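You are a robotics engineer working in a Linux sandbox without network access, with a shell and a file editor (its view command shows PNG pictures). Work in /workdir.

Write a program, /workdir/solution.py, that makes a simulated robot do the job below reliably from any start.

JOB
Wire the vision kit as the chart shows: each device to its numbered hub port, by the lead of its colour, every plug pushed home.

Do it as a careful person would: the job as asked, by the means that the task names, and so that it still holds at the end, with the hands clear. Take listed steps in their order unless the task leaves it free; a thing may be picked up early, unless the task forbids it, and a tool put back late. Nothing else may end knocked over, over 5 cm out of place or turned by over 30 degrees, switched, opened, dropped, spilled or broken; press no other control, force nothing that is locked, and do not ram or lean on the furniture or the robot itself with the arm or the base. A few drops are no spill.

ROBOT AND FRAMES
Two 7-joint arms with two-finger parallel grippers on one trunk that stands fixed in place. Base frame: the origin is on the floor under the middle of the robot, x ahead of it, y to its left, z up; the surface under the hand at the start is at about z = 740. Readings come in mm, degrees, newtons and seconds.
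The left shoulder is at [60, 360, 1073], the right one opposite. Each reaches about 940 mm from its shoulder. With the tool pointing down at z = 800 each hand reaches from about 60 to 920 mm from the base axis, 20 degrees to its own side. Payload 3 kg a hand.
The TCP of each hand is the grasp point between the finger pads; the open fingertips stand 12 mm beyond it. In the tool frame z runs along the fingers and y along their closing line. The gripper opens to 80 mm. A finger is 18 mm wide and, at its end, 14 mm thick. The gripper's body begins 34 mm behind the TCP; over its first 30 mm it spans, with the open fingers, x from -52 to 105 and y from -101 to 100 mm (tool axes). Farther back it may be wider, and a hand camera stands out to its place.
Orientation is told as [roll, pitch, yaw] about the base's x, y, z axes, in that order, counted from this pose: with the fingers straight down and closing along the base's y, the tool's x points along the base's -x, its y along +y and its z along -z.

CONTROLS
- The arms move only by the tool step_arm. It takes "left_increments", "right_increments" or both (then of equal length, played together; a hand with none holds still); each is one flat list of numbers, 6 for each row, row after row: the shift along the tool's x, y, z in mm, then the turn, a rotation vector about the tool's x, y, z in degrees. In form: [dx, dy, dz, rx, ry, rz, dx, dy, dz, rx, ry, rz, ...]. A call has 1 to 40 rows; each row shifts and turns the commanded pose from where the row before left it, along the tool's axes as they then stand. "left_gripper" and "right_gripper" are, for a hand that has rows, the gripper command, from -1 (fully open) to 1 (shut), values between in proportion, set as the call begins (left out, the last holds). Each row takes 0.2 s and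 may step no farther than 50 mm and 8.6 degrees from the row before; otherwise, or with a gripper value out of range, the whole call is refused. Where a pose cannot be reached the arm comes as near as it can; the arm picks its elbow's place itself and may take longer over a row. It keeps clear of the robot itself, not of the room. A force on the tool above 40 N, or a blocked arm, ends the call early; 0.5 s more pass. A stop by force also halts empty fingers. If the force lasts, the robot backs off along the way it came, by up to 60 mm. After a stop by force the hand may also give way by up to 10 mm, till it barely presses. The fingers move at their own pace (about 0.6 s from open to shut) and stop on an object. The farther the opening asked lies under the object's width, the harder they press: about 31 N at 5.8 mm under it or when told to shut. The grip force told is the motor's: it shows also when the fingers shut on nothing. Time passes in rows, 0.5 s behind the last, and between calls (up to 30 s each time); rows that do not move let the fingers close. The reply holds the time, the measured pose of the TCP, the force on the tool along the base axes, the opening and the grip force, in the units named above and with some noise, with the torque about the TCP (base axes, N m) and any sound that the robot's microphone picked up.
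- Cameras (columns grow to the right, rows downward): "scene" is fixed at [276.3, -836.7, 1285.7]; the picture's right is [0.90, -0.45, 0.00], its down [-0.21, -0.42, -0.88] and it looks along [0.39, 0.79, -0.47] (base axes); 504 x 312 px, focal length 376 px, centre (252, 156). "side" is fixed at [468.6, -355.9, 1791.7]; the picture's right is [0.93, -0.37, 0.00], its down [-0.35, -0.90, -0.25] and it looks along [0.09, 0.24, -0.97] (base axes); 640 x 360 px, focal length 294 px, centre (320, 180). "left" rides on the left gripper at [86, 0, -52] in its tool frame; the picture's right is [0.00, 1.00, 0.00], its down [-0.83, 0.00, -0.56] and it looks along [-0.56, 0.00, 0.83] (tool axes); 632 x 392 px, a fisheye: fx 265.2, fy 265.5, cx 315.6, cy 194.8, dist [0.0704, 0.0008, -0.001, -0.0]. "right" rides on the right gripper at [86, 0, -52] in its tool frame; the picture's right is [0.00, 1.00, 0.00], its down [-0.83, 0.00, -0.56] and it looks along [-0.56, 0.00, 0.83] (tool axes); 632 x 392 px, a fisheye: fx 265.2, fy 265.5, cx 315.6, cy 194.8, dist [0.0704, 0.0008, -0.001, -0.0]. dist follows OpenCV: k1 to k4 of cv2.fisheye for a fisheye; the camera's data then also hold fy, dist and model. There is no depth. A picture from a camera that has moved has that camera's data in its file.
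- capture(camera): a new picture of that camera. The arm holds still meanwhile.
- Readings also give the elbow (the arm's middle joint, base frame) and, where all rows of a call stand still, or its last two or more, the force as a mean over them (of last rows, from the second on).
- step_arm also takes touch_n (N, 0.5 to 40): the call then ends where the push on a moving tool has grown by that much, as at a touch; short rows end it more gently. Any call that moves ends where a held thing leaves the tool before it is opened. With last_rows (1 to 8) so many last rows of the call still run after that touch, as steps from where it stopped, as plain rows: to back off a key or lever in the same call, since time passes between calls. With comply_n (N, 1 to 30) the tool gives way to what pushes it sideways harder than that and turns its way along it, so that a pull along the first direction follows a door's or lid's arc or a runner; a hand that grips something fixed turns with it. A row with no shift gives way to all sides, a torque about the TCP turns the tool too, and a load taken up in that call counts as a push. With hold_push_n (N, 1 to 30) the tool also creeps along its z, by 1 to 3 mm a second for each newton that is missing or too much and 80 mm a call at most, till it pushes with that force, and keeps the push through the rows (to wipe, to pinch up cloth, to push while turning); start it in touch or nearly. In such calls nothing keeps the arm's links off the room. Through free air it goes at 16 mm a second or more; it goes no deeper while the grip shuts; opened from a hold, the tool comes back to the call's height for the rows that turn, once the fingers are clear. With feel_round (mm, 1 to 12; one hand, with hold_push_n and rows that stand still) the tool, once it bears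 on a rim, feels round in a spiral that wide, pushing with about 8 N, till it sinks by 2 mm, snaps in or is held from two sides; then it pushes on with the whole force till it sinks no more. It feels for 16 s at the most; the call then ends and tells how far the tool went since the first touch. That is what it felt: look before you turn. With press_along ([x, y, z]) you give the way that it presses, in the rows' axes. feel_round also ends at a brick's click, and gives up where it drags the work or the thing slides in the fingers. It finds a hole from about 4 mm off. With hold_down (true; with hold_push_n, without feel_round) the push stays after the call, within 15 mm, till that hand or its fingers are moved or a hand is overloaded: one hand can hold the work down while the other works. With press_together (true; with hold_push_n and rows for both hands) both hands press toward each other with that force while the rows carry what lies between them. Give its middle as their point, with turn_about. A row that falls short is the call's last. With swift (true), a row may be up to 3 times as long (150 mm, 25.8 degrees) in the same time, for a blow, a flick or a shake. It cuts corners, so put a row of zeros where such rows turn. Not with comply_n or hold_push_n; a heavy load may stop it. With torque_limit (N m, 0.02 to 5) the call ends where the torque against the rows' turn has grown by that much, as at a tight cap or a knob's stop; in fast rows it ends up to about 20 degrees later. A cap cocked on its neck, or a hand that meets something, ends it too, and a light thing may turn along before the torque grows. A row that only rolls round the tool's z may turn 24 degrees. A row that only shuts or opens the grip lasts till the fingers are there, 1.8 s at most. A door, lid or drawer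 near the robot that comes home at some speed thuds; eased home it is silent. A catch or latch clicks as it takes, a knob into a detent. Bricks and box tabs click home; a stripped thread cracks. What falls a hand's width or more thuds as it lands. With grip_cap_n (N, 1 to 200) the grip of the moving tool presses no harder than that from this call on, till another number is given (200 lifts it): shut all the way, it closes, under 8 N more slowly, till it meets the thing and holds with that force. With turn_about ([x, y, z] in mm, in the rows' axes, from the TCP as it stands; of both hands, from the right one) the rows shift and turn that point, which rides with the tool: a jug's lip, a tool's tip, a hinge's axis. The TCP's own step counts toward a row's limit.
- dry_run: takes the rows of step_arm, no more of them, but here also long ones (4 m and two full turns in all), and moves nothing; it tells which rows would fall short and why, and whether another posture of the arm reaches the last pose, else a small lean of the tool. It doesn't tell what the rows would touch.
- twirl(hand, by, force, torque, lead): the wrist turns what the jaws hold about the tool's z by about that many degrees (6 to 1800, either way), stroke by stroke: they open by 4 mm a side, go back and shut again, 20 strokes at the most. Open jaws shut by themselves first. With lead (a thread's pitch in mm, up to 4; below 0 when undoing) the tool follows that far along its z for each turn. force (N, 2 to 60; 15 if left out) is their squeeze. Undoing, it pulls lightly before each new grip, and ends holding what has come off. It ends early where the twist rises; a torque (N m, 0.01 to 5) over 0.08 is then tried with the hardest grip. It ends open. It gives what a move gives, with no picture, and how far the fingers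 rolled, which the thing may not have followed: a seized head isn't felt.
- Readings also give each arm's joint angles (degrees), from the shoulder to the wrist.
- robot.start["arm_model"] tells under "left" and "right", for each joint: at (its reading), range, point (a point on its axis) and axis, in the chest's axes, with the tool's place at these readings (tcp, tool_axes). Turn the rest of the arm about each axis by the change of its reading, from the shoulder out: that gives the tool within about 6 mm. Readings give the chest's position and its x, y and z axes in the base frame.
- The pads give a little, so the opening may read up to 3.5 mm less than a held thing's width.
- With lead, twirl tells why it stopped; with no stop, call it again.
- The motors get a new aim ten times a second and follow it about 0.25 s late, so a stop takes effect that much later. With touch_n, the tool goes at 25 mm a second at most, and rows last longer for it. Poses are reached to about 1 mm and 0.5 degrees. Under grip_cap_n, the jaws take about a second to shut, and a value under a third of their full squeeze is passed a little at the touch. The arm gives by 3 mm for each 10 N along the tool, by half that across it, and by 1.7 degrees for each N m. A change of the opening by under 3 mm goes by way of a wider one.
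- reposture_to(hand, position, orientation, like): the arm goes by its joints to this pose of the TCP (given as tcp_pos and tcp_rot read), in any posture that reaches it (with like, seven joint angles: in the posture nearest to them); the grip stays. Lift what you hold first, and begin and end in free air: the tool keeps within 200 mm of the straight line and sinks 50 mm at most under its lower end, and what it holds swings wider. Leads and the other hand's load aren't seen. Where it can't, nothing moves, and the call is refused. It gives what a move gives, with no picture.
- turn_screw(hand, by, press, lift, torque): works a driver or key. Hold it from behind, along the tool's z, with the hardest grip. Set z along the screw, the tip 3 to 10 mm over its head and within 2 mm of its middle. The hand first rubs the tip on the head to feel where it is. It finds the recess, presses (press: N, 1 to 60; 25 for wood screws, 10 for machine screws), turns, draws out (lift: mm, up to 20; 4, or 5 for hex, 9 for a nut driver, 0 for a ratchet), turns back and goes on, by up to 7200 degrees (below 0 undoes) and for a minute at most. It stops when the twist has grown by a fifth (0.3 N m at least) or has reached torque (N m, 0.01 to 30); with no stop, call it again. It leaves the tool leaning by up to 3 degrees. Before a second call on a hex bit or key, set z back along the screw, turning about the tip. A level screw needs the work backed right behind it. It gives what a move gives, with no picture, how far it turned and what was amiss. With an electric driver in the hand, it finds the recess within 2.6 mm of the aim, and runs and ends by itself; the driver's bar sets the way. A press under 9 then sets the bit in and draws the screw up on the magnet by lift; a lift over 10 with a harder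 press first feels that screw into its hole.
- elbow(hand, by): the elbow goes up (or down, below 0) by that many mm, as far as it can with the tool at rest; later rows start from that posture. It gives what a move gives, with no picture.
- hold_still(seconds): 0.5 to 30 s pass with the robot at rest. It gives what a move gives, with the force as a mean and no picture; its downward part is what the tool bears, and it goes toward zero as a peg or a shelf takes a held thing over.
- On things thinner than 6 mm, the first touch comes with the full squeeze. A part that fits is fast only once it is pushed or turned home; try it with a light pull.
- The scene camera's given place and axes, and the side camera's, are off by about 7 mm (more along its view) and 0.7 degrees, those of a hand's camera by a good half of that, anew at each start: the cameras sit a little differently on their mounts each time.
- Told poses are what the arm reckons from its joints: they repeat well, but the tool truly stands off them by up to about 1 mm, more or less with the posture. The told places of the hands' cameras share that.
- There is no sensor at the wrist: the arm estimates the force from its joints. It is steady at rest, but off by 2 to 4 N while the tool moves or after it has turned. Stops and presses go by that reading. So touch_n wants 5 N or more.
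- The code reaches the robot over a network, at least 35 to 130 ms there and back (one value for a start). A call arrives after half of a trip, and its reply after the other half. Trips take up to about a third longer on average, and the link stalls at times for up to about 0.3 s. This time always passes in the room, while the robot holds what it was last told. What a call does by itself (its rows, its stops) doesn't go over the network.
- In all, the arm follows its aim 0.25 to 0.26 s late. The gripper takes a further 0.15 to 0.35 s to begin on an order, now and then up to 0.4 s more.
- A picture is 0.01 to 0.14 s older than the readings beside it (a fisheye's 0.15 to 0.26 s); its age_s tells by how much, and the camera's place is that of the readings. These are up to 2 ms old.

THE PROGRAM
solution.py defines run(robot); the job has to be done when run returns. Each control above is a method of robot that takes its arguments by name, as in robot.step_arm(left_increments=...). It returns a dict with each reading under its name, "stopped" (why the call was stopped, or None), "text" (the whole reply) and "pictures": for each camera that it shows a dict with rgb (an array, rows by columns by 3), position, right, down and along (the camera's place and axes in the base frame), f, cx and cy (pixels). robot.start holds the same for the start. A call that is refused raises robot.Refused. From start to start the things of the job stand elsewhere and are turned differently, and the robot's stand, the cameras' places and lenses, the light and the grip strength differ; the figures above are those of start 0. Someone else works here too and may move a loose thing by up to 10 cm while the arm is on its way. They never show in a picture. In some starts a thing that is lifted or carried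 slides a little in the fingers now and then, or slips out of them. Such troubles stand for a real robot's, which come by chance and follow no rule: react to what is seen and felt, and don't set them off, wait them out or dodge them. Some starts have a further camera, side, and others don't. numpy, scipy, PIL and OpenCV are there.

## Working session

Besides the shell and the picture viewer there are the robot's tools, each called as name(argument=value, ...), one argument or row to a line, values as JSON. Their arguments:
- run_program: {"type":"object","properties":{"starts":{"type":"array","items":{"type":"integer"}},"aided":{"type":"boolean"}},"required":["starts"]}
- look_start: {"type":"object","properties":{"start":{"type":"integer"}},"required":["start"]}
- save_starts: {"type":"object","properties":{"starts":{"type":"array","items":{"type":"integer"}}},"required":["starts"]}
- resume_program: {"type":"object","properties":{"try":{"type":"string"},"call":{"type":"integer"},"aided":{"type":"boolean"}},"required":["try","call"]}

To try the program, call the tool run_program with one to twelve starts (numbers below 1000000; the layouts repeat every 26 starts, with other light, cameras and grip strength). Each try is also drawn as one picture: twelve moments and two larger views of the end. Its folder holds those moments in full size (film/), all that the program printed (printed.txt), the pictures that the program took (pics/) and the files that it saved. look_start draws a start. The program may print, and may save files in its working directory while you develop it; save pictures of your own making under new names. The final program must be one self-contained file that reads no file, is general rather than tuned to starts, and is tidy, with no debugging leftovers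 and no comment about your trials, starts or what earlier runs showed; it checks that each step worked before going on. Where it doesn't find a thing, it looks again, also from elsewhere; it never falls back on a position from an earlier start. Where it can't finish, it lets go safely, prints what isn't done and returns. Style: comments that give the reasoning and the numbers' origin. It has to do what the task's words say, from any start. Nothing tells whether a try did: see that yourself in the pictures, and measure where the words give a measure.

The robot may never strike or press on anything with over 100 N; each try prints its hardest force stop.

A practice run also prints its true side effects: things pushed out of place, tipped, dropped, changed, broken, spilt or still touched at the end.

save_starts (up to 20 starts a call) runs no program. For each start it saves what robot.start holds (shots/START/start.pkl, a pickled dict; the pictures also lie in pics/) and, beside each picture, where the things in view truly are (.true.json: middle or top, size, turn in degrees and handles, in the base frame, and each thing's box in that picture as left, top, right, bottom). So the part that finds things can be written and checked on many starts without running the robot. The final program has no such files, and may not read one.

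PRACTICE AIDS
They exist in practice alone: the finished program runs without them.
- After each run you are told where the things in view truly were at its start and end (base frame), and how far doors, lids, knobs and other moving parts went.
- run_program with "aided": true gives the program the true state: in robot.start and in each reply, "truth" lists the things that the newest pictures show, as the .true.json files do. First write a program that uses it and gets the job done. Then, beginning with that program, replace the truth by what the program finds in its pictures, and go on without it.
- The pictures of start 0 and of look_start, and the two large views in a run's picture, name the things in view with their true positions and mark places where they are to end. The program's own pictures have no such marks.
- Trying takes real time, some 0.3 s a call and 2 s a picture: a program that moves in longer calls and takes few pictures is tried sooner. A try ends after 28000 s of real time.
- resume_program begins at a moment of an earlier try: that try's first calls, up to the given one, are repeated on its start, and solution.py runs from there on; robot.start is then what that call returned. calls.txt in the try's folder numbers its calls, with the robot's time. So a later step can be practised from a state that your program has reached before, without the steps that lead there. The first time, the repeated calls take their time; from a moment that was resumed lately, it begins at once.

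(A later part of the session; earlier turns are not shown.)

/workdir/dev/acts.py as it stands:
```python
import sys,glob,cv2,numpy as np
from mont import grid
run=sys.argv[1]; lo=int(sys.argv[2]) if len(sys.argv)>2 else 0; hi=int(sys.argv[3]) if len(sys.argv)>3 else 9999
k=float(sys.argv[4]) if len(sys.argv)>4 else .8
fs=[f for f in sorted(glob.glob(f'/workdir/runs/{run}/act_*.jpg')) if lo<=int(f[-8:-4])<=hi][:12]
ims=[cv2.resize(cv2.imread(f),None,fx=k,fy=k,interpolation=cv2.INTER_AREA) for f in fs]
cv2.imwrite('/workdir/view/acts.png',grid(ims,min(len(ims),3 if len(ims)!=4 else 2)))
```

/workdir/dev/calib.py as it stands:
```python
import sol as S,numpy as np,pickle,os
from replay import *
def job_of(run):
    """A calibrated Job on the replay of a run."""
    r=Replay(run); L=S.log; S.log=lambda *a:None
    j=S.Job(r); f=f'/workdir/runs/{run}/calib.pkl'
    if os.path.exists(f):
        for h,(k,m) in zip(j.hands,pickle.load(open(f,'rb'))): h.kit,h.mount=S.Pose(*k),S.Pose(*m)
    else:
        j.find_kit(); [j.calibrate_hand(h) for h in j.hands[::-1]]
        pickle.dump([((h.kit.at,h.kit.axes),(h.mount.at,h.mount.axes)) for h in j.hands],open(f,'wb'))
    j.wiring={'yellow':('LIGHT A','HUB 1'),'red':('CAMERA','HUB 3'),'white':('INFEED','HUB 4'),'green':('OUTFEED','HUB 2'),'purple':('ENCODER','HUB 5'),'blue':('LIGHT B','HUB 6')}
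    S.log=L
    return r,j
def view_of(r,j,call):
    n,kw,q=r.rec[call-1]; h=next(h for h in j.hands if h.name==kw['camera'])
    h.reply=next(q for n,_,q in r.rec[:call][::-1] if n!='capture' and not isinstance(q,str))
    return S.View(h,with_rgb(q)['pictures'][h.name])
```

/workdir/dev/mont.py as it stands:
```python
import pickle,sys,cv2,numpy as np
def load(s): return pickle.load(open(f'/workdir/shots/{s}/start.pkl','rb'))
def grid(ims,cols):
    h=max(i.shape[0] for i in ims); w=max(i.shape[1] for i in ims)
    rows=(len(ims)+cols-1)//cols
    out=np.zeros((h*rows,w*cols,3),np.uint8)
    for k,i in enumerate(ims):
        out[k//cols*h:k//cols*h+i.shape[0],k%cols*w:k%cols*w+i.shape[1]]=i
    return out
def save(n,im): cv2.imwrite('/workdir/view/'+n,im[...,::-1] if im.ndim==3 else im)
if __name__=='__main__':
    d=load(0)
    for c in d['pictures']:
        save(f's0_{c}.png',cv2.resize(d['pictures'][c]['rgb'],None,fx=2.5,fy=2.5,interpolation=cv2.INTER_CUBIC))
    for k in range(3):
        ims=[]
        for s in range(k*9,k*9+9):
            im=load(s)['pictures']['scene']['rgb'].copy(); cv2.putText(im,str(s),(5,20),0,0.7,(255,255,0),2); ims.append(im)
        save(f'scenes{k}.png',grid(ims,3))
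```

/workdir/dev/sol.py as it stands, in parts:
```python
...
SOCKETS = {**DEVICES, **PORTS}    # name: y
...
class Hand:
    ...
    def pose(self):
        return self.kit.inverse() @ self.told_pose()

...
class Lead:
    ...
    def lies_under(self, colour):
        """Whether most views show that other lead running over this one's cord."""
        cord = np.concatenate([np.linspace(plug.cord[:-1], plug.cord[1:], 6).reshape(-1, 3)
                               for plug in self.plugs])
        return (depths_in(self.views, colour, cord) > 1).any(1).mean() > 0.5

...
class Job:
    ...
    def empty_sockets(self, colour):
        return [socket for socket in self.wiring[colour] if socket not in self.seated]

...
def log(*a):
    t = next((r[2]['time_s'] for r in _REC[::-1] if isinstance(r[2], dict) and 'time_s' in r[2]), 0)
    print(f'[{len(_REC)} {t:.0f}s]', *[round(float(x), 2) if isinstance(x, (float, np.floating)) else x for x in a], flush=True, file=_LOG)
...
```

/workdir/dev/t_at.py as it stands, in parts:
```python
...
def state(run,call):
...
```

```bash
cd /workdir/dev && python3 acts.py 035_start506720 100 300 0.8 && cp view/acts.png view/a1.png; python3 acts.py 035_start622396 150 330 0.8 && cp view/acts.png view/a2.png;  python3 acts.py 035_start589502 150 300 0.8 && cp view/acts.png view/a3.png; grep -E "ACT|plans|!|FAILED|LOST|push " ../runs/035_start589502/log.txt | awk -F'[][ ]' '$2>150 && $2<290' | cut -c1-230
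```

```text
[156 260s]     plans [(2.6, 'HUB 2', True), (4.1, 'OUTFEED', False)] [(7.6, 'HUB 2', 212), (-0.6, 'sort', 212), (-1.0, 'sort', 165)]
[156 260s] ACT 156 green sort right c-1.0 [-217.2  164.8   13.4] yaw -44 tilt 0 open 18.0 -> [-255.  -255.    13.4] -57 z 260.0
[182 309s]     plans [(0.0, 'HUB 2', False), (12.7, 'OUTFEED', True)] [(1.7, 'HUB 2', -89)]
[182 309s] ACT 182 green HUB 2 right c1.7 [-194.4  -94.7   17.2] yaw 48 tilt 25 open 41.12 -> [-38.5  51.   54.6] 0 z 200.0
[190 334s]    ! step_arm None stopped in row 3 (right hand): it sank and bears again, or is held from two sides; the commanded pose is now the measured one
[190 334s]     push [-1.4 -0.6  3.7] 12.2 [-4.4  4.4 -1.6] [[4.7, -0.4, 3.6]]
[192 346s]    ! step_arm None stopped in row 3 (right hand): it sank and bears again, or is held from two sides; the commanded pose is now the measured one
[192 346s]     push [-1.4 -0.1  3.4] 12.2 [-3.4  4.  -0.6] [[4.7, -0.5, 3.5]]
[192 346s] FAILED push
[211 369s]     plans [(0.0, 'OUTFEED', False), (2.1, 'HUB 2', False)] [(0.1, 'OUTFEED', -90)]
[211 369s] ACT 211 green OUTFEED right c0.1 [-120.   -84.3   16.1] yaw -31 tilt 25 open 31.04 -> [ -38.5 -170.    54.6] 0 z 200.0
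[219 387s]     push [-1.1  0.4  0.3] 11.9 [-0.8 -3.7  0. ] [[6.8, 0.1, 0.5]]
[228 396s]     plans [(0.0, 'HUB 2', False)] [(16.0, 'OUTFEED!', -170)]
[228 396s] ACT 228 green OUTFEED! right c16.0 [ -22.7 -169.6   55. ] yaw 0 tilt 24 open 20.0 -> [ -39.7 -169.6   55. ] 0 z 170.0
[234 408s]    ! step_arm pop 
[238 426s]     push [-0.3  0.2  0.8] 11.9 [ 0.2  0.2 -0.5] [[6.1, 0.1, 0.5]]
[247 435s]     plans [(0.0, 'HUB 2', False)] [(16.0, 'OUTFEED!', -170)]
[247 435s] ACT 247 green OUTFEED! right c16.0 [ -23.  -169.4   55.9] yaw -1 tilt 22 open 20.0 -> [ -40.  -169.4   55.9] -1 z 170.0
[254 448s]    ! step_arm pop 
[258 466s]     push [0.2 0.  0.3] 11.9 [-0.9 -2.1 -0.4] [[6.6, 0.0, 0.5]]
[267 475s]     plans [(0.0, 'HUB 2', False)] [(16.0, 'OUTFEED!', -170), (1.9, 'HUB 2', 76)]
[267 475s] ACT 267 green HUB 2 right c1.9 [-173.1   68.8   26.7] yaw 106 tilt 25 open 26.0 -> [-38.5  51.   54.6] 0 z 80.0
[275 499s]     push [-1.3 -0.5 -3.6] 12.2 [-4.6  7.6  1. ] [[8.5, -0.8, -3.0]]
[284 508s]     plans [(0.0, 'HUB 5', False), (11.1, 'ENCODER', True)] [(1.0, 'HUB 5', -217)]
[284 508s] ACT 284 purple HUB 5 right c1.0 [ -59.8 -216.7   18.3] yaw -3 tilt 25 open 26.0 -> [-38.5 -51.   54.6] 0 z 200.0cp: cannot stat 'view/acts.png': No such file or directory
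cp: cannot stat 'view/acts.png': No such file or directory
cp: cannot stat 'view/acts.png': No such file or directory
```

View /workdir/dev/view/a1.png

```text
The path /workdir/dev/view/a1.png does not exist. Please provide a valid path.
```

View /workdir/dev/view/a3.png

```text
The path /workdir/dev/view/a3.png does not exist. Please provide a valid path.
```

```bash
cd /workdir/dev && cat acts.py pic.py; python3 acts.py 035_start506720 100 300 0.7 && cp ../view/acts.png ../view/a1.png; python3 acts.py 035_start622396 150 330 0.7 && cp ../view/acts.png ../view/a2.png;  python3 acts.py 035_start589502 150 280 0.7 && cp ../view/acts.png ../view/a3.png
```

```text
import sys,glob,cv2,numpy as np
from mont import grid
run=sys.argv[1]; lo=int(sys.argv[2]) if len(sys.argv)>2 else 0; hi=int(sys.argv[3]) if len(sys.argv)>3 else 9999
k=float(sys.argv[4]) if len(sys.argv)>4 else .8
fs=[f for f in sorted(glob.glob(f'/workdir/runs/{run}/act_*.jpg')) if lo<=int(f[-8:-4])<=hi][:12]
ims=[cv2.resize(cv2.imread(f),None,fx=k,fy=k,interpolation=cv2.INTER_AREA) for f in fs]
cv2.imwrite('/workdir/view/acts.png',grid(ims,min(len(ims),3 if len(ims)!=4 else 2)))
import sys,pickle,glob,cv2,numpy as np
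from mont import grid
def pics(run):
    st,rec=pickle.load(open(f'/workdir/runs/{run}/rec.pkl','rb'))
    fs=sorted(glob.glob(f'/workdir/runs/{run}/pics/*.png'),key=lambda f:int(f.split('/')[-1].split('_')[0]))
    idx=[i+1 for i,r in enumerate(rec) if r[0]=='capture']
    return dict(zip(idx,fs[len(fs)-len(idx):]))
if __name__=='__main__':
    ims=[]
    for a in sys.argv[1:]:
        run,lo,hi=a.split(':')
        for i,f in pics(run).items():
            if int(lo)<=i<=int(hi):
                im=cv2.resize(cv2.imread(f),(632,392)); im=cv2.convertScaleAbs(im,alpha=1.4); cv2.putText(im,f'{run} {i}',(5,20),0,.6,(255,255,255)); ims.append(cv2.resize(im,None,fx=.8,fy=.8,interpolation=cv2.INTER_AREA))
    cv2.imwrite('/workdir/view/a.png',grid(ims,min(3,len(ims))))
```

View /workdir/view/a1.png

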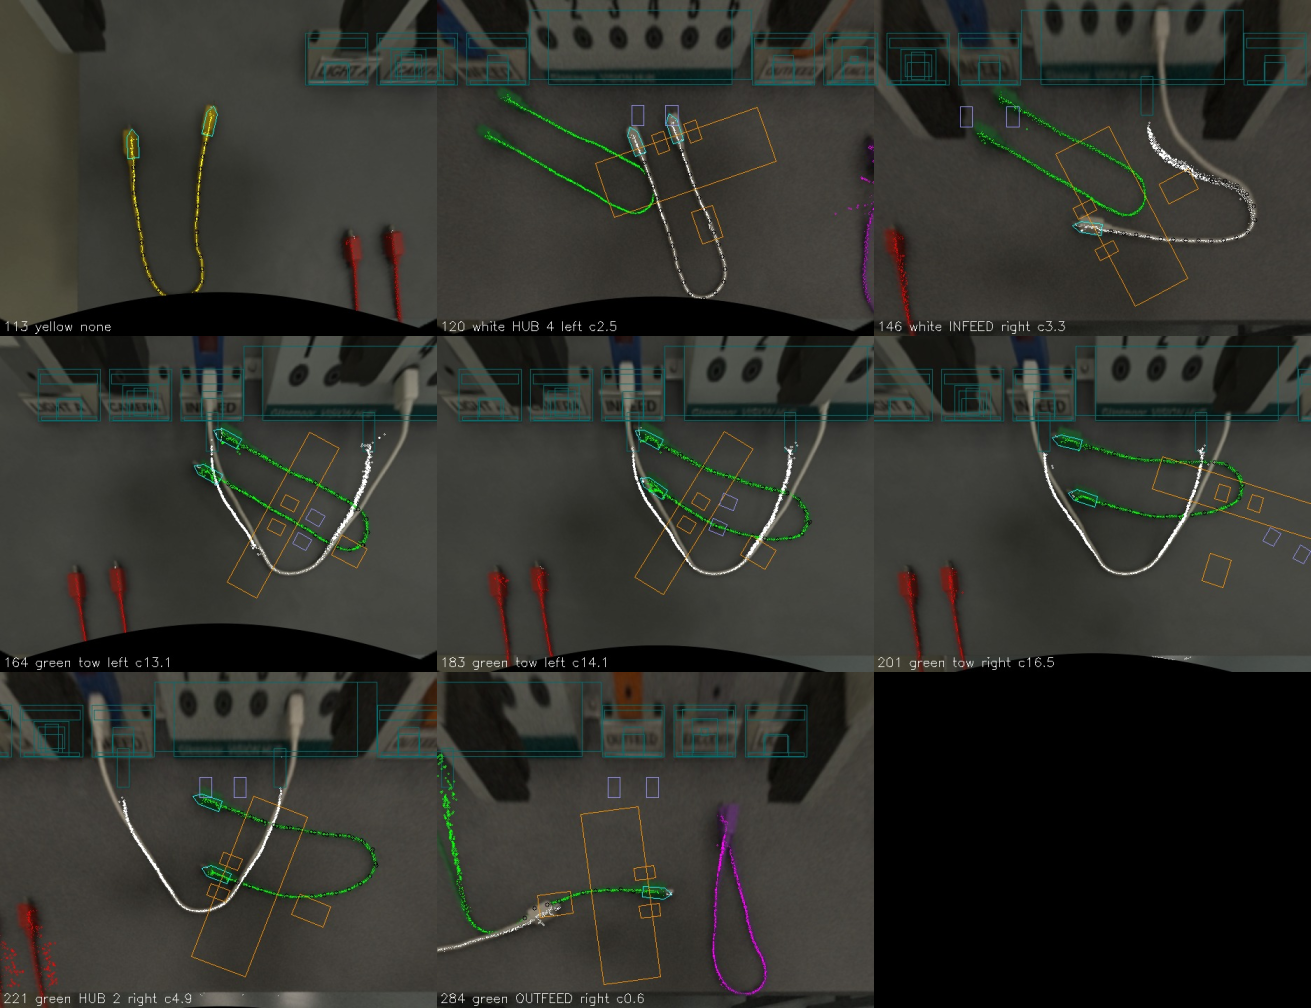

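View /workdir/view/a3.png

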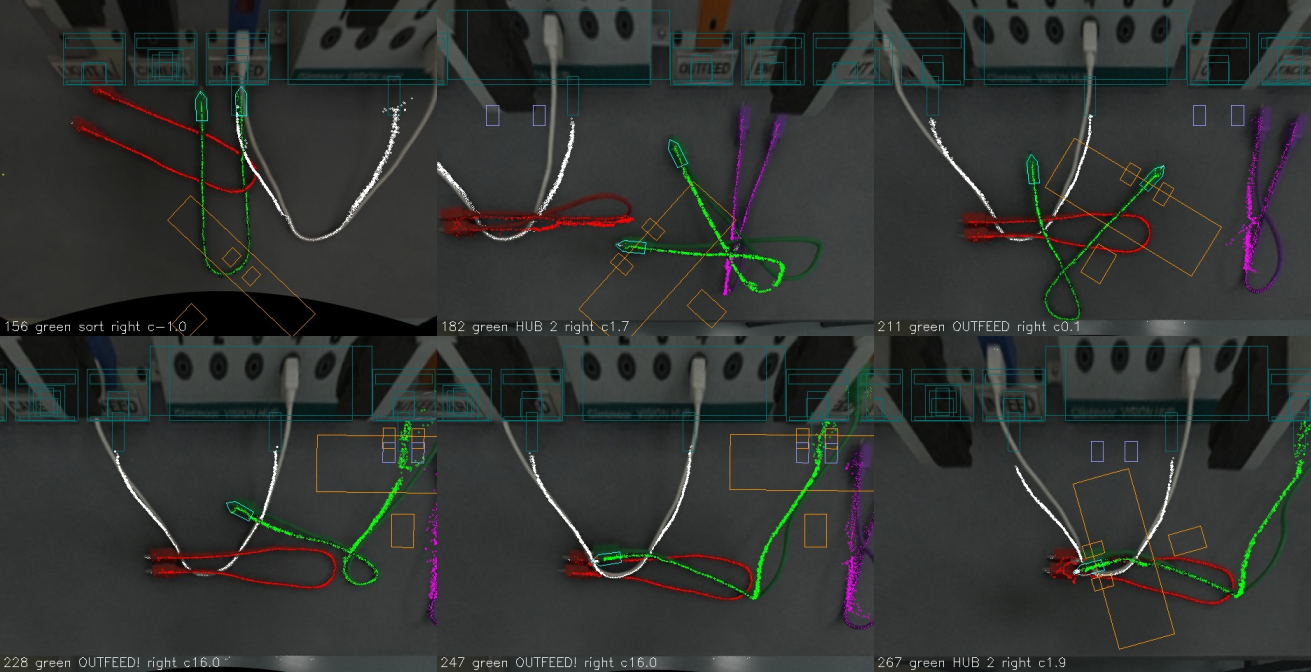

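```bash
cd /workdir/dev && cat > s_under.py <<'EOF'
import sys,re,glob,io,contextlib,numpy as np,sol as S
from t_at import state
S._LOG=open('/dev/null','w')
def inside(job,p):
    for c,ss in job.wiring.items():
        if all(s in job.seated for s in ss):
            a,b=sorted(S.SOCKETS[s] for s in ss); m=(a+b)/2; h=(b-a)/2
            if p[0]>-175 and abs(p[1]-m)<h*np.interp(p[0],(-175,-160,-90,-50),(0.1,0.3,0.85,1)): return c[0]
    return '-'
for run in sys.argv[1:]:
    t=open(f'/workdir/runs/{run}/log.txt').read()
    acts=list(re.finditer(r'ACT (\d+) (\w+) (.*?) (left|right) c(\S+) \[(.*?)\].* z (\S+)',t))
    for m,n in zip(acts,acts[1:]+[None]):
        if m[2] not in('green','white','red') or int(m[1])<140 or int(m[1])>330 or '!' in m[3]: continue
        job,leads=state(run,int(m[1])); L=leads[m[2]]
        if not L.plugs: continue
        under=[c[0] for c in job.wiring if not job.empty_sockets(c) and c!=m[2] and L.lies_under(c)]
        if not under: continue
        seg=t[m.end():n.start() if n else None]; g=np.array(m[6].split(),float)
        print(run[:3],run[9:],m[1],m[2][0],m[3],'z',m[7][:3],'c',m[5],'under',''.join(under),'grasp',inside(job,g),'plugs',''.join(inside(job,p.pose.at) for p in L.plugs),'mid',''.join(inside(job,p.cord[min(34,len(p.cord)-1)]) for p in L.plugs),'POP' if 'pop' in seg else '',flush=True)
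EOF
cd ../runs; A=$(ls -d 031_* 032_* 033_* | grep -v -e 565659 -e 702077); B=$(ls -d 034_* 035_*); cd ../dev; (python3 s_under.py $A > /tmp/uA.txt 2>&1 &) ; python3 s_under.py $B > /tmp/uB.txt 2>&1; sleep 60; cat /tmp/uA.txt /tmp/uB.txt | grep -v -e ' tow ' -e ' lay ' ; echo; cat /tmp/uA.txt /tmp/uB.txt | grep -c -e ' tow ' -e ' lay '; cat /tmp/uA.txt /tmp/uB.txt | grep -e ' tow ' -e ' lay ' | grep POP
```

```text
031 26001 166 w sort z 310 c 10.9 under g grasp g plugs g- mid -- POP
031 26964 260 w HUB 4 z 440 c 4.5 under g grasp g plugs gg mid -- 
031 27931 164 w HUB 4 z 440 c 2.4 under g grasp g plugs gg mid -- 
031 28894 221 w HUB 4 z 440 c 3.0 under g grasp g plugs gg mid -- 
031 29857 166 w HUB 4 z 440 c 2.4 under g grasp g plugs gg mid -- 
031 31786 186 w sort z 265 c 7.9 under g grasp - plugs gg mid -- 
031 32751 183 w HUB 4 z 440 c 7.7 under g grasp g plugs gg mid -- 
031 35641 168 w INFEED z 200 c 4.9 under g grasp g plugs gg mid -- 
031 36605 162 w HUB 4 z 440 c 4.5 under g grasp g plugs gg mid -- 
032 130003 162 w HUB 4 z 440 c 2.4 under g grasp g plugs gg mid -- 
032 162166 252 w HUB 4 z 440 c 3.2 under g grasp g plugs gg mid -- 
032 194334 173 w HUB 4 z 440 c 3.5 under g grasp g plugs gg mid -- 
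032 290834 179 w INFEED z 200 c 2.0 under g grasp g plugs gg mid -- 
032 322997 159 w INFEED z 200 c 0.2 under g grasp g plugs gg mid -- 
032 355134 183 w HUB 4 z 440 c 3.7 under g grasp g plugs gg mid -- 
032 387301 180 w INFEED z 200 c 2.6 under g grasp g plugs gg mid -- 
032 419464 164 w HUB 4 z 440 c 2.6 under g grasp g plugs gg mid -- 
032 451631 179 w INFEED z 200 c 2.4 under g grasp g plugs gg mid -- 
032 483794 198 w INFEED z 200 c 0.7 under g grasp g plugs gg mid -- 
033 377774 175 g HUB 2 z 440 c 3.1 under w grasp - plugs -- mid w- 
033 421960 200 g HUB 2 z 440 c 3.9 under w grasp w plugs ww mid -- 
034 241383 146 g HUB 2 z 440 c 5.9 under w grasp - plugs -w mid -- 
034 306897 173 g HUB 2 z 440 c 4.3 under w grasp - plugs -- mid -- 
034 450914 174 g HUB 2 z 440 c 5.3 under w grasp - plugs -- mid -w 
034 611050 196 g HUB 2 z 440 c 6.6 under w grasp - plugs -- mid -- 
034 821044 170 g HUB 2 z 440 c 4.7 under w grasp - plugs -- mid -- 
034 955762 154 g sort z 280 c 19.7 under w grasp w plugs -- mid -- 
035 141291 156 g HUB 2 z 440 c 4.3 under w grasp - plugs -- mid -- 
035 207387 158 g HUB 2 z 440 c 2.7 under w grasp - plugs -w mid -- 
035 506720 221 g HUB 2 z 440 c 4.9 under w grasp w plugs ww mid -- POP
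035 675284 150 g sort z 260 c 17.5 under w grasp w plugs -- mid -w 
035 770718 156 g sort z 280 c 18.7 under w grasp w plugs -- mid ww 
035 780431 158 g HUB 2 z 440 c 2.8 under w grasp - plugs -w mid -- 

28
```

```bash
cd /workdir/dev && grep -E "ACT|hover|blocked|grip|!|FAILED|LOST|push |carried|HOOK|red \[" ../runs/034_start745215/log.txt | awk -F'[][ ]' '$2>225 && $2<365' | cut -c1-200;  grep -E "ACT|hover|blocked|grip|!|FAILED|LOST|push |purple \[" ../runs/035_start770718/log.txt | awk -F'[][ ]' '$2>210 && $2<270' | cut -c1-200; python3 acts.py 034_start745215 225 365 0.7
```

```text
[231 380s]     red [(1.0, 24, 408, 7, 80, 1), (0.93, 71, 399, 7, 78, 0)] [15, 115]
[231 380s] ACT 231 red sort left c3.8 [ 23.7 404.4  16.1] yaw -88 tilt 25 open 31.04 -> [-255.   425.    16.1] -33 z 415.0
[233 385s]     hover 2.22 0.0 0.1
[236 390s]     grip 12.3 30.3 [-0.3  0.6  0.3] [ 2.  -1.6 -0.6]
[238 404s]     carried 12.3
[250 416s]     red [(0.96, -254, 434, 8, 162, -1), (0.97, -68, 305, 7, -8, 1)] [190, 170]
[256 422s]     red [(0.96, -254, 434, 7, 160, -5), (1.0, -69, 305, 7, -8, 1)] [190, 180]
[256 422s] ACT 256 red lay left c6.3 [-250.1  432.8   15. ] yaw -8 tilt 12 open 31.04 -> [-126.   433.6   15. ] -114 z 25.0
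[258 426s]     hover 3.37 0.0 0.0
[261 431s]     grip 15.8 29.5 [-0.2 -0.2 -1. ] [-0.4  1.2  0.1]
[261 431s] FAILED take
[272 441s]     red [(0.96, -253, 435, 7, 161, -4), (1.0, -69, 305, 7, -8, 0)] [180, 215]
[272 441s] ACT 272 red lay left c7.1 [-249.6  434.1   15.3] yaw -19 tilt 12 open 26.0 -> [-96.2 419.1  15. ] -126 z 25.0
[274 447s]     hover 3.29 0.0 0.0
[277 452s]     grip 16.9 29.8 [-0.3 -0.6 -0.6] [0.7 0.4 1.4]
[277 452s] FAILED take
[288 462s]     red [(0.96, -254, 436, 7, 159, -5), (1.0, -68, 305, 7, -8, 2)] [190, 210]
[288 462s] ACT 288 red sort left c9.0 [-206.9  284.1   13.4] yaw 7 tilt 0 open 18.0 -> [-255.   425.    13.4] -123 z 260.0
[290 468s]     hover 0.75 0.0 0.0
[293 472s]     grip 2.8 30.4 [ 0.2  0.1 -0.1] [-1.7 -0.3  0. ]
[295 484s]     carried 2.7
[307 498s]     red [(1.0, -148, 286, 7, -14, -3), (1.0, -112, 303, 7, -35, 1)] [360, 360]
[307 498s] ACT 307 red HUB 3 left c1.0 [-156.3  288.2   16.3] yaw -14 tilt 25 open 26.0 -> [-38.5  17.   54.6] 0 z 200.0
[309 501s]     hover 3.67 0.0 0.0
[312 506s]     grip 17.1 30.2 [ 0.5 -0.2 -0.9] [-1.3 -1.3  0.2]
[312 506s] FAILED take
[323 516s]     red [(1.0, -149, 286, 8, -16, -3), (1.0, -112, 303, 6, -35, 0)] [360, 360]
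[323 516s] ACT 323 red HUB 3 left c5.0 [-157.1  288.2   16.6] yaw -4 tilt 25 open 31.04 -> [-38.5  17.   54.6] 0 z 200.0
[325 519s]     hover 3.55 0.0 0.0
[328 524s]     grip 17.0 29.6 [-0.   1.  -0.9] [-0.5 -0.1 -0.7]
[328 524s] FAILED take
[340 536s]     red [(1.0, -147, 287, 9, -10, -2), (1.0, -112, 303, 8, -35, -1)] [360, 230]
[340 536s] ACT 340 red HUB 3 left c7.1 [-153.1  287.7   18.2] yaw 14 tilt 25 open 36.08 -> [-38.5  17.   54.6] 0 z 200.0
[342 540s]     hover 3.46 0.0 0.0
[345 544s]     grip 12.4 30.0 [-0.6 -0.4  0.2] [ 0.8 -0.6  0.8]
[348 556s]     push [-5.3 -0.3  1. ] 12.1 [-1.6  0.5 -0.9] [[6.1, 0.0, 1.4]]
[357 566s]     red [(-0.14, -31, 0, 31, -117, -45), (0.96, -103, 270, 7, 78, 1), (0.15, -2, 9, 40, -69, -30), (0.65, -12, 16, 45, 5, 5), (0.24, -16, 16, 45, 171, 0)] [245]
[357 566s]     plans [(0.0, 'CAMERA', False)] [(16.0, 'HUB 3!', 17), (1.8, 'CAMERA', 269)]
[357 566s] ACT 357 red CAMERA left c1.8 [-105.3  259.7   16.2] yaw 78 tilt 28 open 26.0 -> [-40.5 255.   54.7] 0 z 80.0
[359 571s]     hover 2.96 0.0 0.0
[362 576s]     grip 12.1 29.9 [ 0.7  0.3 -0.5] [-1.1 -0.1 -0.9]
[216 360s]     purple [(-0.09, -55, -335, 4, 9, -37), (-0.33, -63, -335, 11, 48, 41), (0.71, -98, -358, 8, 27, -1)] [145]
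[216 360s] ACT 216 purple HUB 5 right c2.1 [-106.  -361.7   17. ] yaw 15 tilt 25 open 31.04 -> [-38.5 -51.   54.6] 0 z 440.0
[218 364s]     hover 1.12 0.0 0.0
[222 370s]     grip 3.4 29.5 [-0.3  0.4 -0.2] [ 0.3  0.5 -0.7]
[222 370s] FAILED take
[233 381s]     purple [(1.0, -57, -342, 7, 24, 1), (1.0, -46, -368, 7, 2, 0)] [140, 180]
[233 381s] ACT 233 purple sort right c11.2 [-192.6 -405.7   13.4] yaw 49 tilt 0 open 26.75 -> [-255.  -425.    13.4] -32 z 300.0
[235 386s]     hover 1.67 0.0 0.0
[238 391s]     grip 3.0 28.7 [-0.9 -0.1  0.1] [-0.2  0.1  0.5]
[252 416s]     purple [(1.0, -101, -408, 7, 5, 1), (1.0, -118, -377, 7, 34, 2)] [165, 170]
[258 422s]     purple [(1.0, -101, -408, 7, 5, 0), (1.0, -118, -377, 7, 34, 0)] [165, 170]
[258 422s] ACT 258 purple HUB 5 right c4.9 [-122.7 -380.1   16.3] yaw 70 tilt 25 open 41.12 -> [-38.5 -51.   54.6] 0 z 440.0
[260 426s]     hover 3.44 0.0 0.0
[264 432s]     grip 12.4 29.7 [-0.7 -0.1  0.4] [ 0.3 -0.9  1. ]
[268 448s]     push [-0.3  0.   0.9] 12.2 [ 0.6 -0.1  0. ] [[6.9, -0.1, 0.6]]
```

View /workdir/view/acts.png

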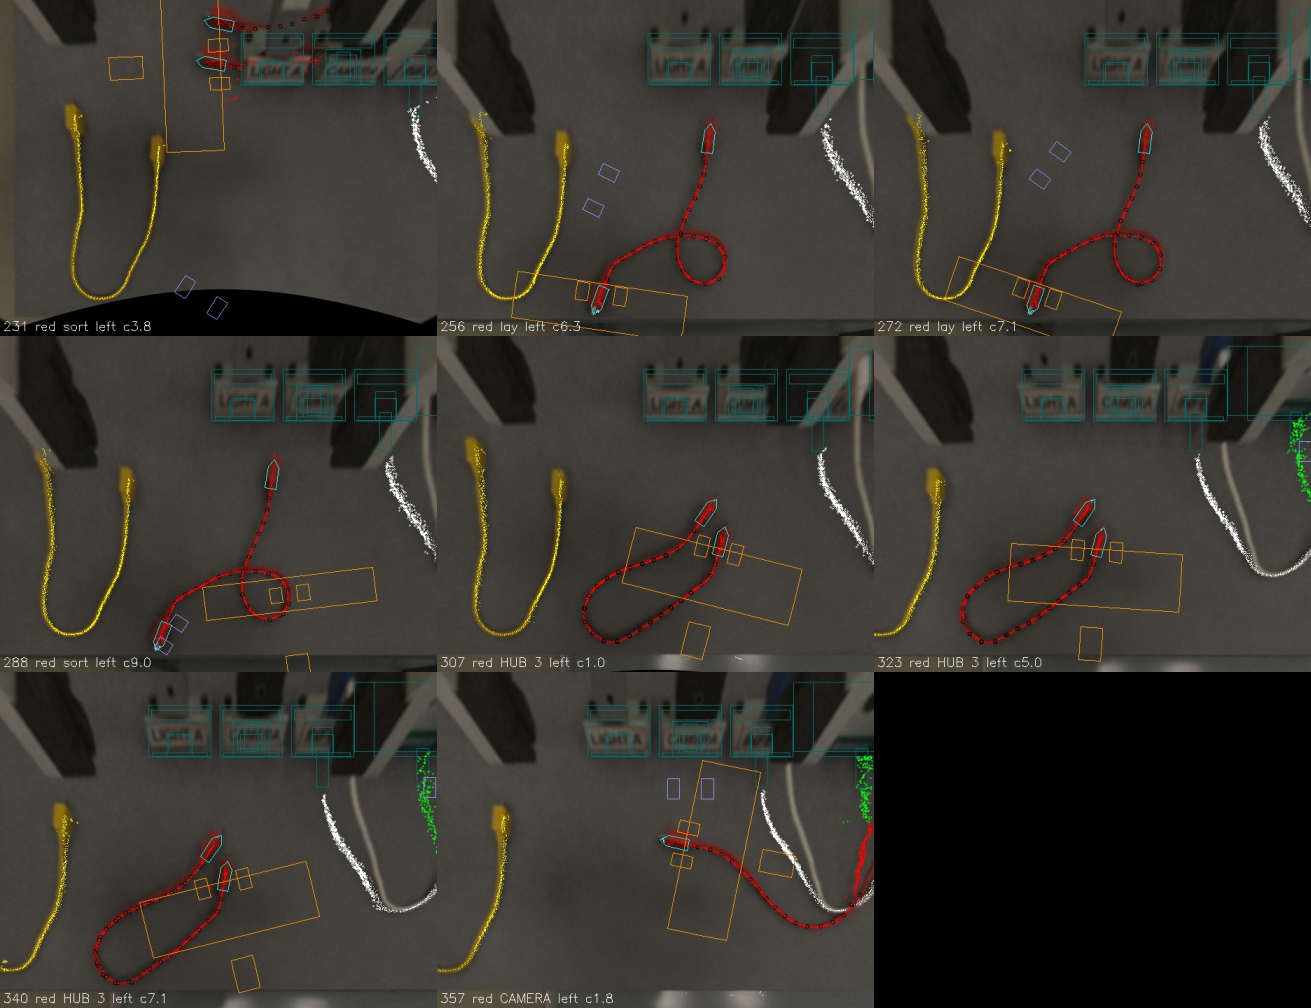

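```bash
cd /workdir/runs && for f in 02[5-9]_*/log.txt 03*_*/log.txt; do awk -v f=${f%/log.txt} '/ACT/{a=$4" "$5" "$6" "$7" "$8" "$9} /hover/{h=$4" "$5; g="-"} / grip /{g=$4} /blocked at/{g="blocked"} /FAILED take/{print f, a, "hover", h, "grip", g}' $f; done; ls -d 02[5-9]_* 03*_* | wc -l; echo; grep -h -B3 "FAILED push" 02[5-9]_*/log.txt 03*_*/log.txt | grep -E " push " | cut -c1-150; grep -l "FAILED push" 02[5-9]_*/log.txt 03*_*/log.txt
```

```text
032_start322997 295 blue HUB 6 right c1.1 hover 3.02 0.0 grip blocked
032_start355134 268 purple sort right c9.3 [-236.1 hover -0.7 0.33 grip -
034_start745215 256 red lay left c6.3 [-250.1 hover 3.37 0.0 grip 15.8
034_start745215 272 red lay left c7.1 [-249.6 hover 3.29 0.0 grip 16.9
034_start745215 307 red HUB 3 left c1.0 hover 3.67 0.0 grip 17.1
034_start745215 323 red HUB 3 left c5.0 hover 3.55 0.0 grip 17.0
035_start770718 216 purple HUB 5 right c2.1 hover 1.12 0.0 grip 3.4
66

[298 509s]     push [-4.5 -0.1 -6.7] 12.2 [ 0.  -0.5 -0.6] [[4.4, 0.5, -6.1]]
[300 523s]     push [-4.2 -0.1 -6.4] 12.2 [ 1.1 -1.2 -2.1] [[4.5, 0.1, -5.5]]
[190 334s]     push [-1.4 -0.6  3.7] 12.2 [-4.4  4.4 -1.6] [[4.7, -0.4, 3.6]]
[192 346s]     push [-1.4 -0.1  3.4] 12.2 [-3.4  4.  -0.6] [[4.7, -0.5, 3.5]]
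032_start130003/log.txt
033_start377774/log.txt
035_start589502/log.txt
```

```bash
cd /workdir/dev && cat src/40_kit.py src/50_chart.py; grep -l -E "left the tool|thud|leaves" ../runs/0[2-3]*/log.txt | wc -l;  grep -h -E "left the tool|thud|leaves" ../runs/0*/log.txt | cut -c1-200 | head -20; ls ../runs | wc -l
```

```text
# --------------------------------------------------------------------------------------------
# Finding the kit and calibrating the cameras
# --------------------------------------------------------------------------------------------

def locate_kit(views):
    """The kit's frame, to about 1 cm, in the frame that the views use. None if it isn't seen.

    The outfeed sensor is the only orange thing; the row is turned and shifted about it till
    the blue sensor, the hub's teal stripe and the encoder's teal drum fall into place too.
    """
    sensor = lattice((8, 26), (-7, 7), (40, 72))
    marks = [("orange", sensor + DEVICES["OUTFEED"] * Y), ("blue", sensor + DEVICES["INFEED"] * Y),
             ("teal", lattice([0], np.linspace(-100, 100, 11), [8])),
             ("teal", lattice((15, 43), (-14, 14), [74]) + DEVICES["ENCODER"] * Y)]
    maps = [{tint: blur(view.tinted(tint), 2) for tint, _ in marks} for view in views]
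    shifts = lattice(np.arange(-24, 25, 3), np.arange(-18, 19, 3), [0])
    best, best_score = None, 0.5
    for seer in views:
        for patch in blobs(seer.tinted("orange"), 30)[:3]:
            spot = seer.at_height(patch.mean(0).astype(int), 60.0)
            for yaw in np.arange(-60, 60.1, 1.0):
                axes = turn(yaw * Z)
                origins = spot - axes @ [17, DEVICES["OUTFEED"], 60] + shifts
                places = [(tint, origins[:, None] + points @ axes.T) for tint, points in marks]
                hits = np.array([[sample(tints[tint], view.project(points)).mean(1)
                                  for view, tints in zip(views, maps)] for tint, points in places])
                scores = (hits.max(1) + hits.mean(1)).mean(0) / 2
                if scores.max() > best_score:
                    best, best_score = Pose(origins[scores.argmax()], axes), scores.max()
    return best


def pad_edges(opening):
    """Points on the four straight edges that outline each pad, and each edge's direction."""
    points, along = [], []
    for side, edge in itertools.product((1, -1), PAD_EDGES):
        first, last = (edge + opening / 2 * Y) * [1, side, 1]
        for share in np.linspace(0.2, 0.8, 7):
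            points.append(first + share * (last - first))
            along.append(side * unit(last - first))
    return np.array(points), np.array(along)


def find_pads(views):
    """Where the black pads' edges lie in pictures taken at one opening.

    Returns the edge points in the told camera's frame, their pixels and the outward normals.
    """
    view = views[0]
    # The pads stay while the background changes, so the brightest of all views isolates them.
    image = np.log(blur(np.max([v.brightness for v in views], axis=0), 0.7) + 8)
    to_camera = view.told_camera.inverse() @ view.told_tool
    points, along = pad_edges(view.opening)
    ahead, points = to_camera.outer(points + along), to_camera.outer(points)
    normals = unit(view.lens.project(ahead) - view.lens.project(points)) @ [[0, -1], [1, 0]]
    shifts = lattice(np.arange(-12, 12.1, 0.8), np.arange(-12, 12.1, 0.8), np.arange(-20, 21, 2))
    pixels = view.lens.project(points - shifts[:, None])
    contrast = sample(image, pixels + 2 * normals) - sample(image, pixels - 2 * normals)
    pixels = pixels[np.minimum(contrast, 0.6).mean(1).argmax()]
    offsets = np.arange(-3.5, 3.6, 0.25)
    profiles = np.exp(sample(image, pixels[:, None] + offsets[:, None] * normals[:, None]))
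    rise = np.maximum(np.gradient(profiles, axis=1), 0) ** 2 + 1e-9
    return points, pixels + normals * (rise @ offsets / rise.sum(1))[:, None], normals


def find_socket(view, socket, within):
    """The pixel of an empty socket's middle, looked for within so many mm; None if not seen."""
    scale = 3    # pixels per mm
    centre = np.array([0, SOCKETS[socket], SOCKET_Z])
    if unit(centre - view.camera.at)[0] < 0.6:
        return None
    # A black hole of 3 mm radius in a metal rim; the hub's ports have a dark ring around that.
    reach, shades = (11, [0, 0.6, 0.2, 1]) if socket in PORTS else (6, [0, 1, 0.8, 0.8])
    radius = np.hypot(*np.mgrid[(slice(-reach * scale, reach * scale + 1),) * 2]) / scale
    pattern = blur(np.take(shades, np.digitize(radius, [3, 4, 8.5])), 0.5 * scale)
    half = within + reach
    face = view.flattened(centre + half * (Y + Z), -Y / scale, -Z / scale,
                          (2 * half * scale + 1,) * 2)
    match = cv2.matchTemplate(face, pattern, cv2.TM_CCOEFF_NORMED)
    fine = cv2.resize(match, None, fx=5, fy=5, interpolation=cv2.INTER_CUBIC)
    _, score, _, peak = cv2.minMaxLoc(blur(fine, 3))
    right, down = (np.array(peak) - 2) / 5 / scale - within
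    return view.project(centre - right * Y - down * Z) if score > 0.7 else None


def calibrate(hand, views):
    """Fit the camera's mount and the kit's frame to the pads and the sockets. True if they fit.

    The pads tie the camera to the fingers; the sockets, seen from several places, fix its
    angles and the kit's place.
    """
    pad_points, pad_pixels, normals = find_pads(views)
    for within in (14, 4):
        seen = [(view, [0, SOCKETS[socket], SOCKET_Z], pixel)
                for view in views for socket in SOCKETS
                if (pixel := find_socket(view, socket, within)) is not None]
        if len(seen) < 8:
            return False

        def frames(v, kit=hand.kit):
            return Pose(v[:3], turn(v[3:6])), kit @ Pose(v[6:9], turn([v[9], 0, v[10]]))

        def errors(v):
            mount, kit = frames(v)
            sockets = [hand.lens.project((view.told_camera @ mount).inner(kit.outer(at))) - pixel
                       for view, at, pixel in seen]
            pads = ((hand.lens.project(mount.inner(pad_points)) - pad_pixels) * normals).sum(1)
            # The mount's angles are off by about 0.4 degrees, and the table is level.
            return np.concatenate([*sockets, pads, v[3:6], 3 * v[9:10]])

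        fit = least_squares(errors, np.zeros(11), loss="soft_l1", f_scale=0.4)
        hand.mount, hand.kit = frames(fit.x)
    sockets, pads = np.split(np.abs(fit.fun[:-4]), [2 * len(seen)])
    log("calibrated", hand.name, len(seen), fit.x[:6], hand.kit.at, Pose().turn_to(hand.kit), np.median(sockets), np.median(pads))  #DEV
    return np.median(sockets) < 0.5 and np.median(pads) < 0.5


# --------------------------------------------------------------------------------------------
# Reading the chart
# --------------------------------------------------------------------------------------------

# The chart's type is a bold Helvetica. OpenCV's letters are near enough once they have its
# widths, but its digits are not, so they are given as strokes: x, y pairs, 100 high.
LETTER_WIDTHS = {" ": 20, "I": 20, "L": 68, "F": 70, "E": 76, "T": 78, "A": 92, "O": 95, "M": 96}
DIGIT_STROKES = {
    "1": (10, 24, 36, 8, 36, 92, 8, 92, 62, 92),
    "2": (9, 27, 15, 14, 33, 8, 51, 13, 57, 28, 48, 46, 18, 72, 8, 92, 60, 92),
    "3": (9, 22, 33, 8, 50, 13, 55, 30, 30, 48, 50, 54, 58, 70, 51, 87, 30, 92, 8, 76),
    "4": (48, 92, 48, 8, 6, 72, 62, 72),
    "5": (57, 8, 15, 8, 11, 48, 33, 39, 52, 47, 58, 66, 51, 85, 30, 92, 8, 78),
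    "6": (55, 19, 38, 8, 19, 14, 9, 48, 14, 80, 34, 92, 53, 84, 58, 66, 52, 48, 36, 43, 12, 56)}


def printed(text):
    """The text as the chart would print it."""
    line = []
    for character in text:
        if character in DIGIT_STROKES:
            stroke = np.int32(DIGIT_STROKES[character]).reshape(-1, 2)
            glyph = cv2.polylines(np.zeros((100, 67), np.uint8), [stroke], False, 1, 17)
        else:
            glyph = cv2.putText(np.zeros((160, 160), np.uint8), character, (20, 120),
                                cv2.FONT_HERSHEY_SIMPLEX, 4, 1, 17)
            left, top, width, height = cv2.boundingRect(glyph)
            glyph = cv2.resize(glyph[top:top + height + 1, left:left + width + 1],
                               (LETTER_WIDTHS.get(character, 83), 100))
        line += [glyph, np.zeros((100, 13), np.uint8)]
    return np.hstack(line)


def lettering(ink):
    """A line of print, cut to its ink and brought to one size."""
    def extent(profile, share):
        inked = np.flatnonzero(profile >= share * profile.max())
        return slice(inked[0], inked[-1] + 1)

    ink = ink[extent(ink.mean(1), 0.4)]
    ink = ink[:, extent(ink.max(0), 0.55)]
    return cv2.resize(ink.astype(np.float32), (100, 20), interpolation=cv2.INTER_AREA)


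def read_words(fields, words):
    """Which of the words each field of dark print shows, and how well they match (up to 1).

    The match is 0 if two fields could about as well be read the other way round.
    """
    def likeness(line, model):
        # The last character counts as much as the whole: only it tells HUB 3 from HUB 5.
        return np.mean([cv2.matchTemplate(np.pad(line, 2)[:, first:], model[:, first:],
                                          cv2.TM_CCOEFF_NORMED).max() for first in (0, 80)])

    lines = [lettering(np.clip(0.88 - field / (np.percentile(field, 85) + 1), 0, 1))
             for field in fields]
    models = [blur(lettering(printed(word)), 1) for word in words]
    match = np.array([[likeness(line, model) for model in models] for line in lines])
    order = linear_sum_assignment(-match)[1]
    chosen = np.diag(match[:, order])
    loss = chosen[:, None] - match[:, order]
    margin = (loss + loss.T + np.eye(len(words))).min()
    if chosen.mean() > 0.65: log("read", order, chosen.mean(), margin)  #DEV
    return [words[k] for k in order], chosen.mean() * (margin > 0.08)


def read_plates(views):
    """{name on a plate: the socket above that plate}, or None if they can't be read."""
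    fields = []
    for y in DEVICES.values():
        view = min(views, key=lambda view, y=y: length(view.camera.at - y * Y))
        # The print is 56 mm wide and runs from 10 to 22 mm above the table.
        fields.append(view.flattened(np.array([0, y + 30, 23.5]), -Y / 4, -Z / 4, (240, 60)))
    names, match = read_words(fields, list(DEVICES))
    return dict(zip(names, DEVICES)) if match > 0.55 else None


def chart_bars(view):
    """Both ends of each coloured lead drawn on the chart, top one first.

    They are given on an upright plane 1 mm before the camera, where straight lines are straight.
    """
    bars = {}
    for colour in COLOURS:
        if colour not in TINTS:
            continue
        for patch in blobs(widened(view.tinted(colour), 2), 150):
            rays = view.rays(patch[view.tinted(colour)[patch[:, 1], patch[:, 0]]])
            flat = rays[:, 1:] / np.maximum(rays[:, :1], 0.1)
            _, (long, wide), (along, _) = np.linalg.svd(flat - flat.mean(0), full_matrices=False)
            behind_kit = view.at_height(patch, 0.0)[:, 0].min() > 120
            if behind_kit and long > 6 * wide and abs(along[0]) > 0.8:
                along = along * np.sign(-along[0])
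                ends = np.percentile((flat - flat.mean(0)) @ along, [1, 99])
                bars[colour] = flat.mean(0) + ends[:, None] * along
                break
    return dict(sorted(bars.items(), key=lambda bar: -bar[1][:, 1].mean()))


def read_chart(view):
    """{colour: (device, port)} as the chart shows it, or None if it can't be read here.

    Each row holds a device's name, a drawn lead and a port. The five coloured leads give the
    chart's perspective; the white one has no tint, so its row is tried in every place.
    """
    bars = chart_bars(view)
    if len(bars) < len(COLOURS) - 1:
        return None
    best, best_match = None, 0.7
    for white_row in range(len(COLOURS)):
        colours = list(bars)
        colours.insert(white_row, "white")
        ends = [(end, colours.index(colour)) for colour in bars for end in (0.0, 1.0)]
        warp, _ = cv2.findHomography(np.array(ends), np.concatenate(list(bars.values())))
        if warp is None:
            continue

        def column(left, right, warp=warp):
            """Every row's field between these places, counted in lengths of the drawn lead."""
            for row in range(len(COLOURS)):
                grid = np.meshgrid(np.arange(left, right, 0.004), row + np.arange(-0.62, 0.3, 0.02))
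                rays = np.insert(cv2.perspectiveTransform(np.dstack(grid), warp), 0, 1, 2)
                yield sample(view.brightness, view.project(view.camera.at + rays))

        if white_row == 2: view.fields = list(column(-0.85, -0.04)) + list(column(1.04, 1.68))  #DEV
        devices, device_match = read_words(column(-0.85, -0.04), list(DEVICES))
        ports, port_match = read_words(column(1.04, 1.68), list(PORTS))
        if min(device_match, port_match) > best_match:
            best = dict(zip(colours, zip(devices, ports)))
            best_match = min(device_match, port_match)
    return best


1
[225 322s]    ! step_arm None stopped in row 5 (left hand): the held thing left the tool; the commanded pose is now the measured one
[200 291s]    ! step_arm thud 
[151 237s]    ! step_arm thud 
[152 240s]    ! step_arm thud, thud 
[1092 1286s]    ! step_arm thud, thud 
[269 379s]    ! step_arm thud, thud 
[313 483s]    ! step_arm thud stopped in row 9 (left hand): the force on the tool passed its limit at 40 N (the readings are from after the stop); the commanded
133
```

```bash
cd /workdir/runs && grep -l -E "left the tool|thud" */log.txt; f=$(grep -l "left the tool" */log.txt); grep -B6 -A12 "left the tool" $f | cut -c1-200; ls | cut -c1-3 | uniq -c | tr '\n' ' '; df -h /workdir | tail -1
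```

```text
014_start5/log.txt
015_start13/log.txt
015_start19/log.txt
015_start5/log.txt
032_start130003/log.txt
[212 295s]     white [(1.0, -38, -38, 7, 40, 0), (1.0, -69, -2, 7, 40, 0)] [210, 185]
[212 295s]     plans [(0.6, 'sort', -38), (0.6, 'sort', -1)]
[212 295s] ACT 212 white sort left c0.6 [-188.5  -98.9   13.4] yaw 39 tilt 0 open 18.0 -> [-259.   200.    13.4] 1 z 290.0
[215 307s]     hover 1.96 0.0 0.0
[217 310s]     down [ 0.8 -0.2  0.8] [ 1.9 -0.8  0. ]
[218 312s]     grip 2.7 40.1 [0.1 0.3 1.1] [ 1.1 -1.1  0.9]
[225 322s]    ! step_arm None stopped in row 5 (left hand): the held thing left the tool; the commanded pose is now the measured one
[227 325s]     carried 0.0
[231 330s] order ['green', 'white', 'purple', 'red', 'blue', 'yellow']
[238 339s]     green [(1.0, -110, -200, 7, 4, 0), (1.0, -126, -227, 6, -15, 0)] [155, 155]
[238 339s] NOPLAN green
[238 339s] order ['white', 'green', 'purple', 'red', 'blue', 'yellow']
[245 349s]     white [(0.83, -150, 238, 7, -94, 2), (0.97, -151, 198, 8, -81, -13)] [210, 145]
[245 349s]     plans [(1.1, 'sort', 197)]
[245 349s] ACT 245 white sort left c1.1 [-184.5  326.6   13.5] yaw -68 tilt 0 open 18.0 -> [-239.   200.    13.5] 2 z 310.0
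[247 353s]     hover 1.44 0.0 0.0
[249 356s]     down [-0.6  0.5  0.3] [ 0.6 -1.7  0. ]
[250 358s]     grip 2.2 39.5 [-0.5  0.5  0.3] [ 0.7 -0.5 -0.1]
[259 371s]     carried 2.2
      1 003       1 004       1 005       1 006       1 007       2 008      12 010       4 011      12 012       3 013       3 014       6 015      12 016       1 017       1 018       1 019       1 020       1 021       1 022       1 023       1 024       1 025       1 026       1 027       1 028       1 029       1 030      12 031      12 032      12 033      12 034      12 035 /dev/vda        252G  7.8G   74G  10% /
```

```bash
cd /workdir/dev && cat > s_push.py <<'EOF'
import sys,re,glob,numpy as np
A=[]
for f in sorted(sum((glob.glob(f'/workdir/runs/{r}_*/log.txt') for r in sys.argv[1:]),[])):
    act=None
    for l in open(f):
        if m:=re.search(r'ACT (.*?) \[.*open (\S+).* z (\S+)',l): act=m[1]+' open '+m[2][:4]+' z '+m[3][:3]
        if m:=re.search(r' push \[(.*?)\] (\S+) \[(.*?)\] \[(.*)\]',l):
            p=np.array(m[1].split(),float); A.append(p)
            if abs(p[1])>1.8 or abs(p[2])>3 or abs(p[0]+1)>4.5: print(f[14:-8],act,p,m[2],m[4])
A=np.array(A); print(len(A),A.mean(0),A.std(0))
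EOF
python3 s_push.py 032 033 034 035
```

```text
032_start258670 394 purple ENCODER right c3.7 open 46.1 z 80. [-6.4  0.   0.4] 12.5 [6.8, 0.1, 0.3]
033_start207738 637 yellow HUB 1 left c0.4 open 36.0 z 200 [ 4.1  0.5 -0.8] 12.2 [6.8, -0.2, 1.0]
033_start377774 251 purple ENCODER right c3.9 open 46.1 z 80. [-5.9 -0.3  0.3] 12.2 [7.0, -0.5, 0.4]
033_start377774 289 red HUB 3 left c2.9 open 31.0 z 440 [-4.5 -0.1 -6.7] 12.2 [4.4, 0.5, -6.1]
033_start377774 289 red HUB 3 left c2.9 open 31.0 z 440 [-4.2 -0.1 -6.4] 12.2 [4.5, 0.1, -5.5]
033_start421960 279 purple ENCODER right c2.2 open 41.1 z 80. [ 6.3  0.2 -0.3] 12.2 [6.3, -0.2, 0.3]
035_start207387 314 yellow LIGHT A left c3.2 open 46.1 z 80. [6.  0.6 0.8] 12.5 [6.8, 0.3, 0.3]
035_start455525 406 blue LIGHT B right c0.3 open 31.0 z 80. [-1.8 -2.   0.4] 12.0 [6.8, -0.1, 0.5]
035_start589502 182 green HUB 2 right c1.7 open 41.1 z 200 [-1.4 -0.6  3.7] 12.2 [4.7, -0.4, 3.6]
035_start589502 182 green HUB 2 right c1.7 open 41.1 z 200 [-1.4 -0.1  3.4] 12.2 [4.7, -0.5, 3.5]
035_start589502 267 green HUB 2 right c1.9 open 26.0 z 80. [-1.3 -0.5 -3.6] 12.2 [8.5, -0.8, -3.0]
035_start780431 158 green HUB 2 right c2.8 open 31.0 z 440 [-5.5  0.4 -3.2] 12.0 [5.2, 0.1, -3.3]
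035_start780431 355 blue LIGHT B right c0.3 open 31.0 z 80. [-1.2  2.  -1. ] 12.0 [9.4, 3.0, -1.1]
582 [-0.61305842  0.09862543  0.25017182] [1.22210508 0.42567694 0.73694244]
```

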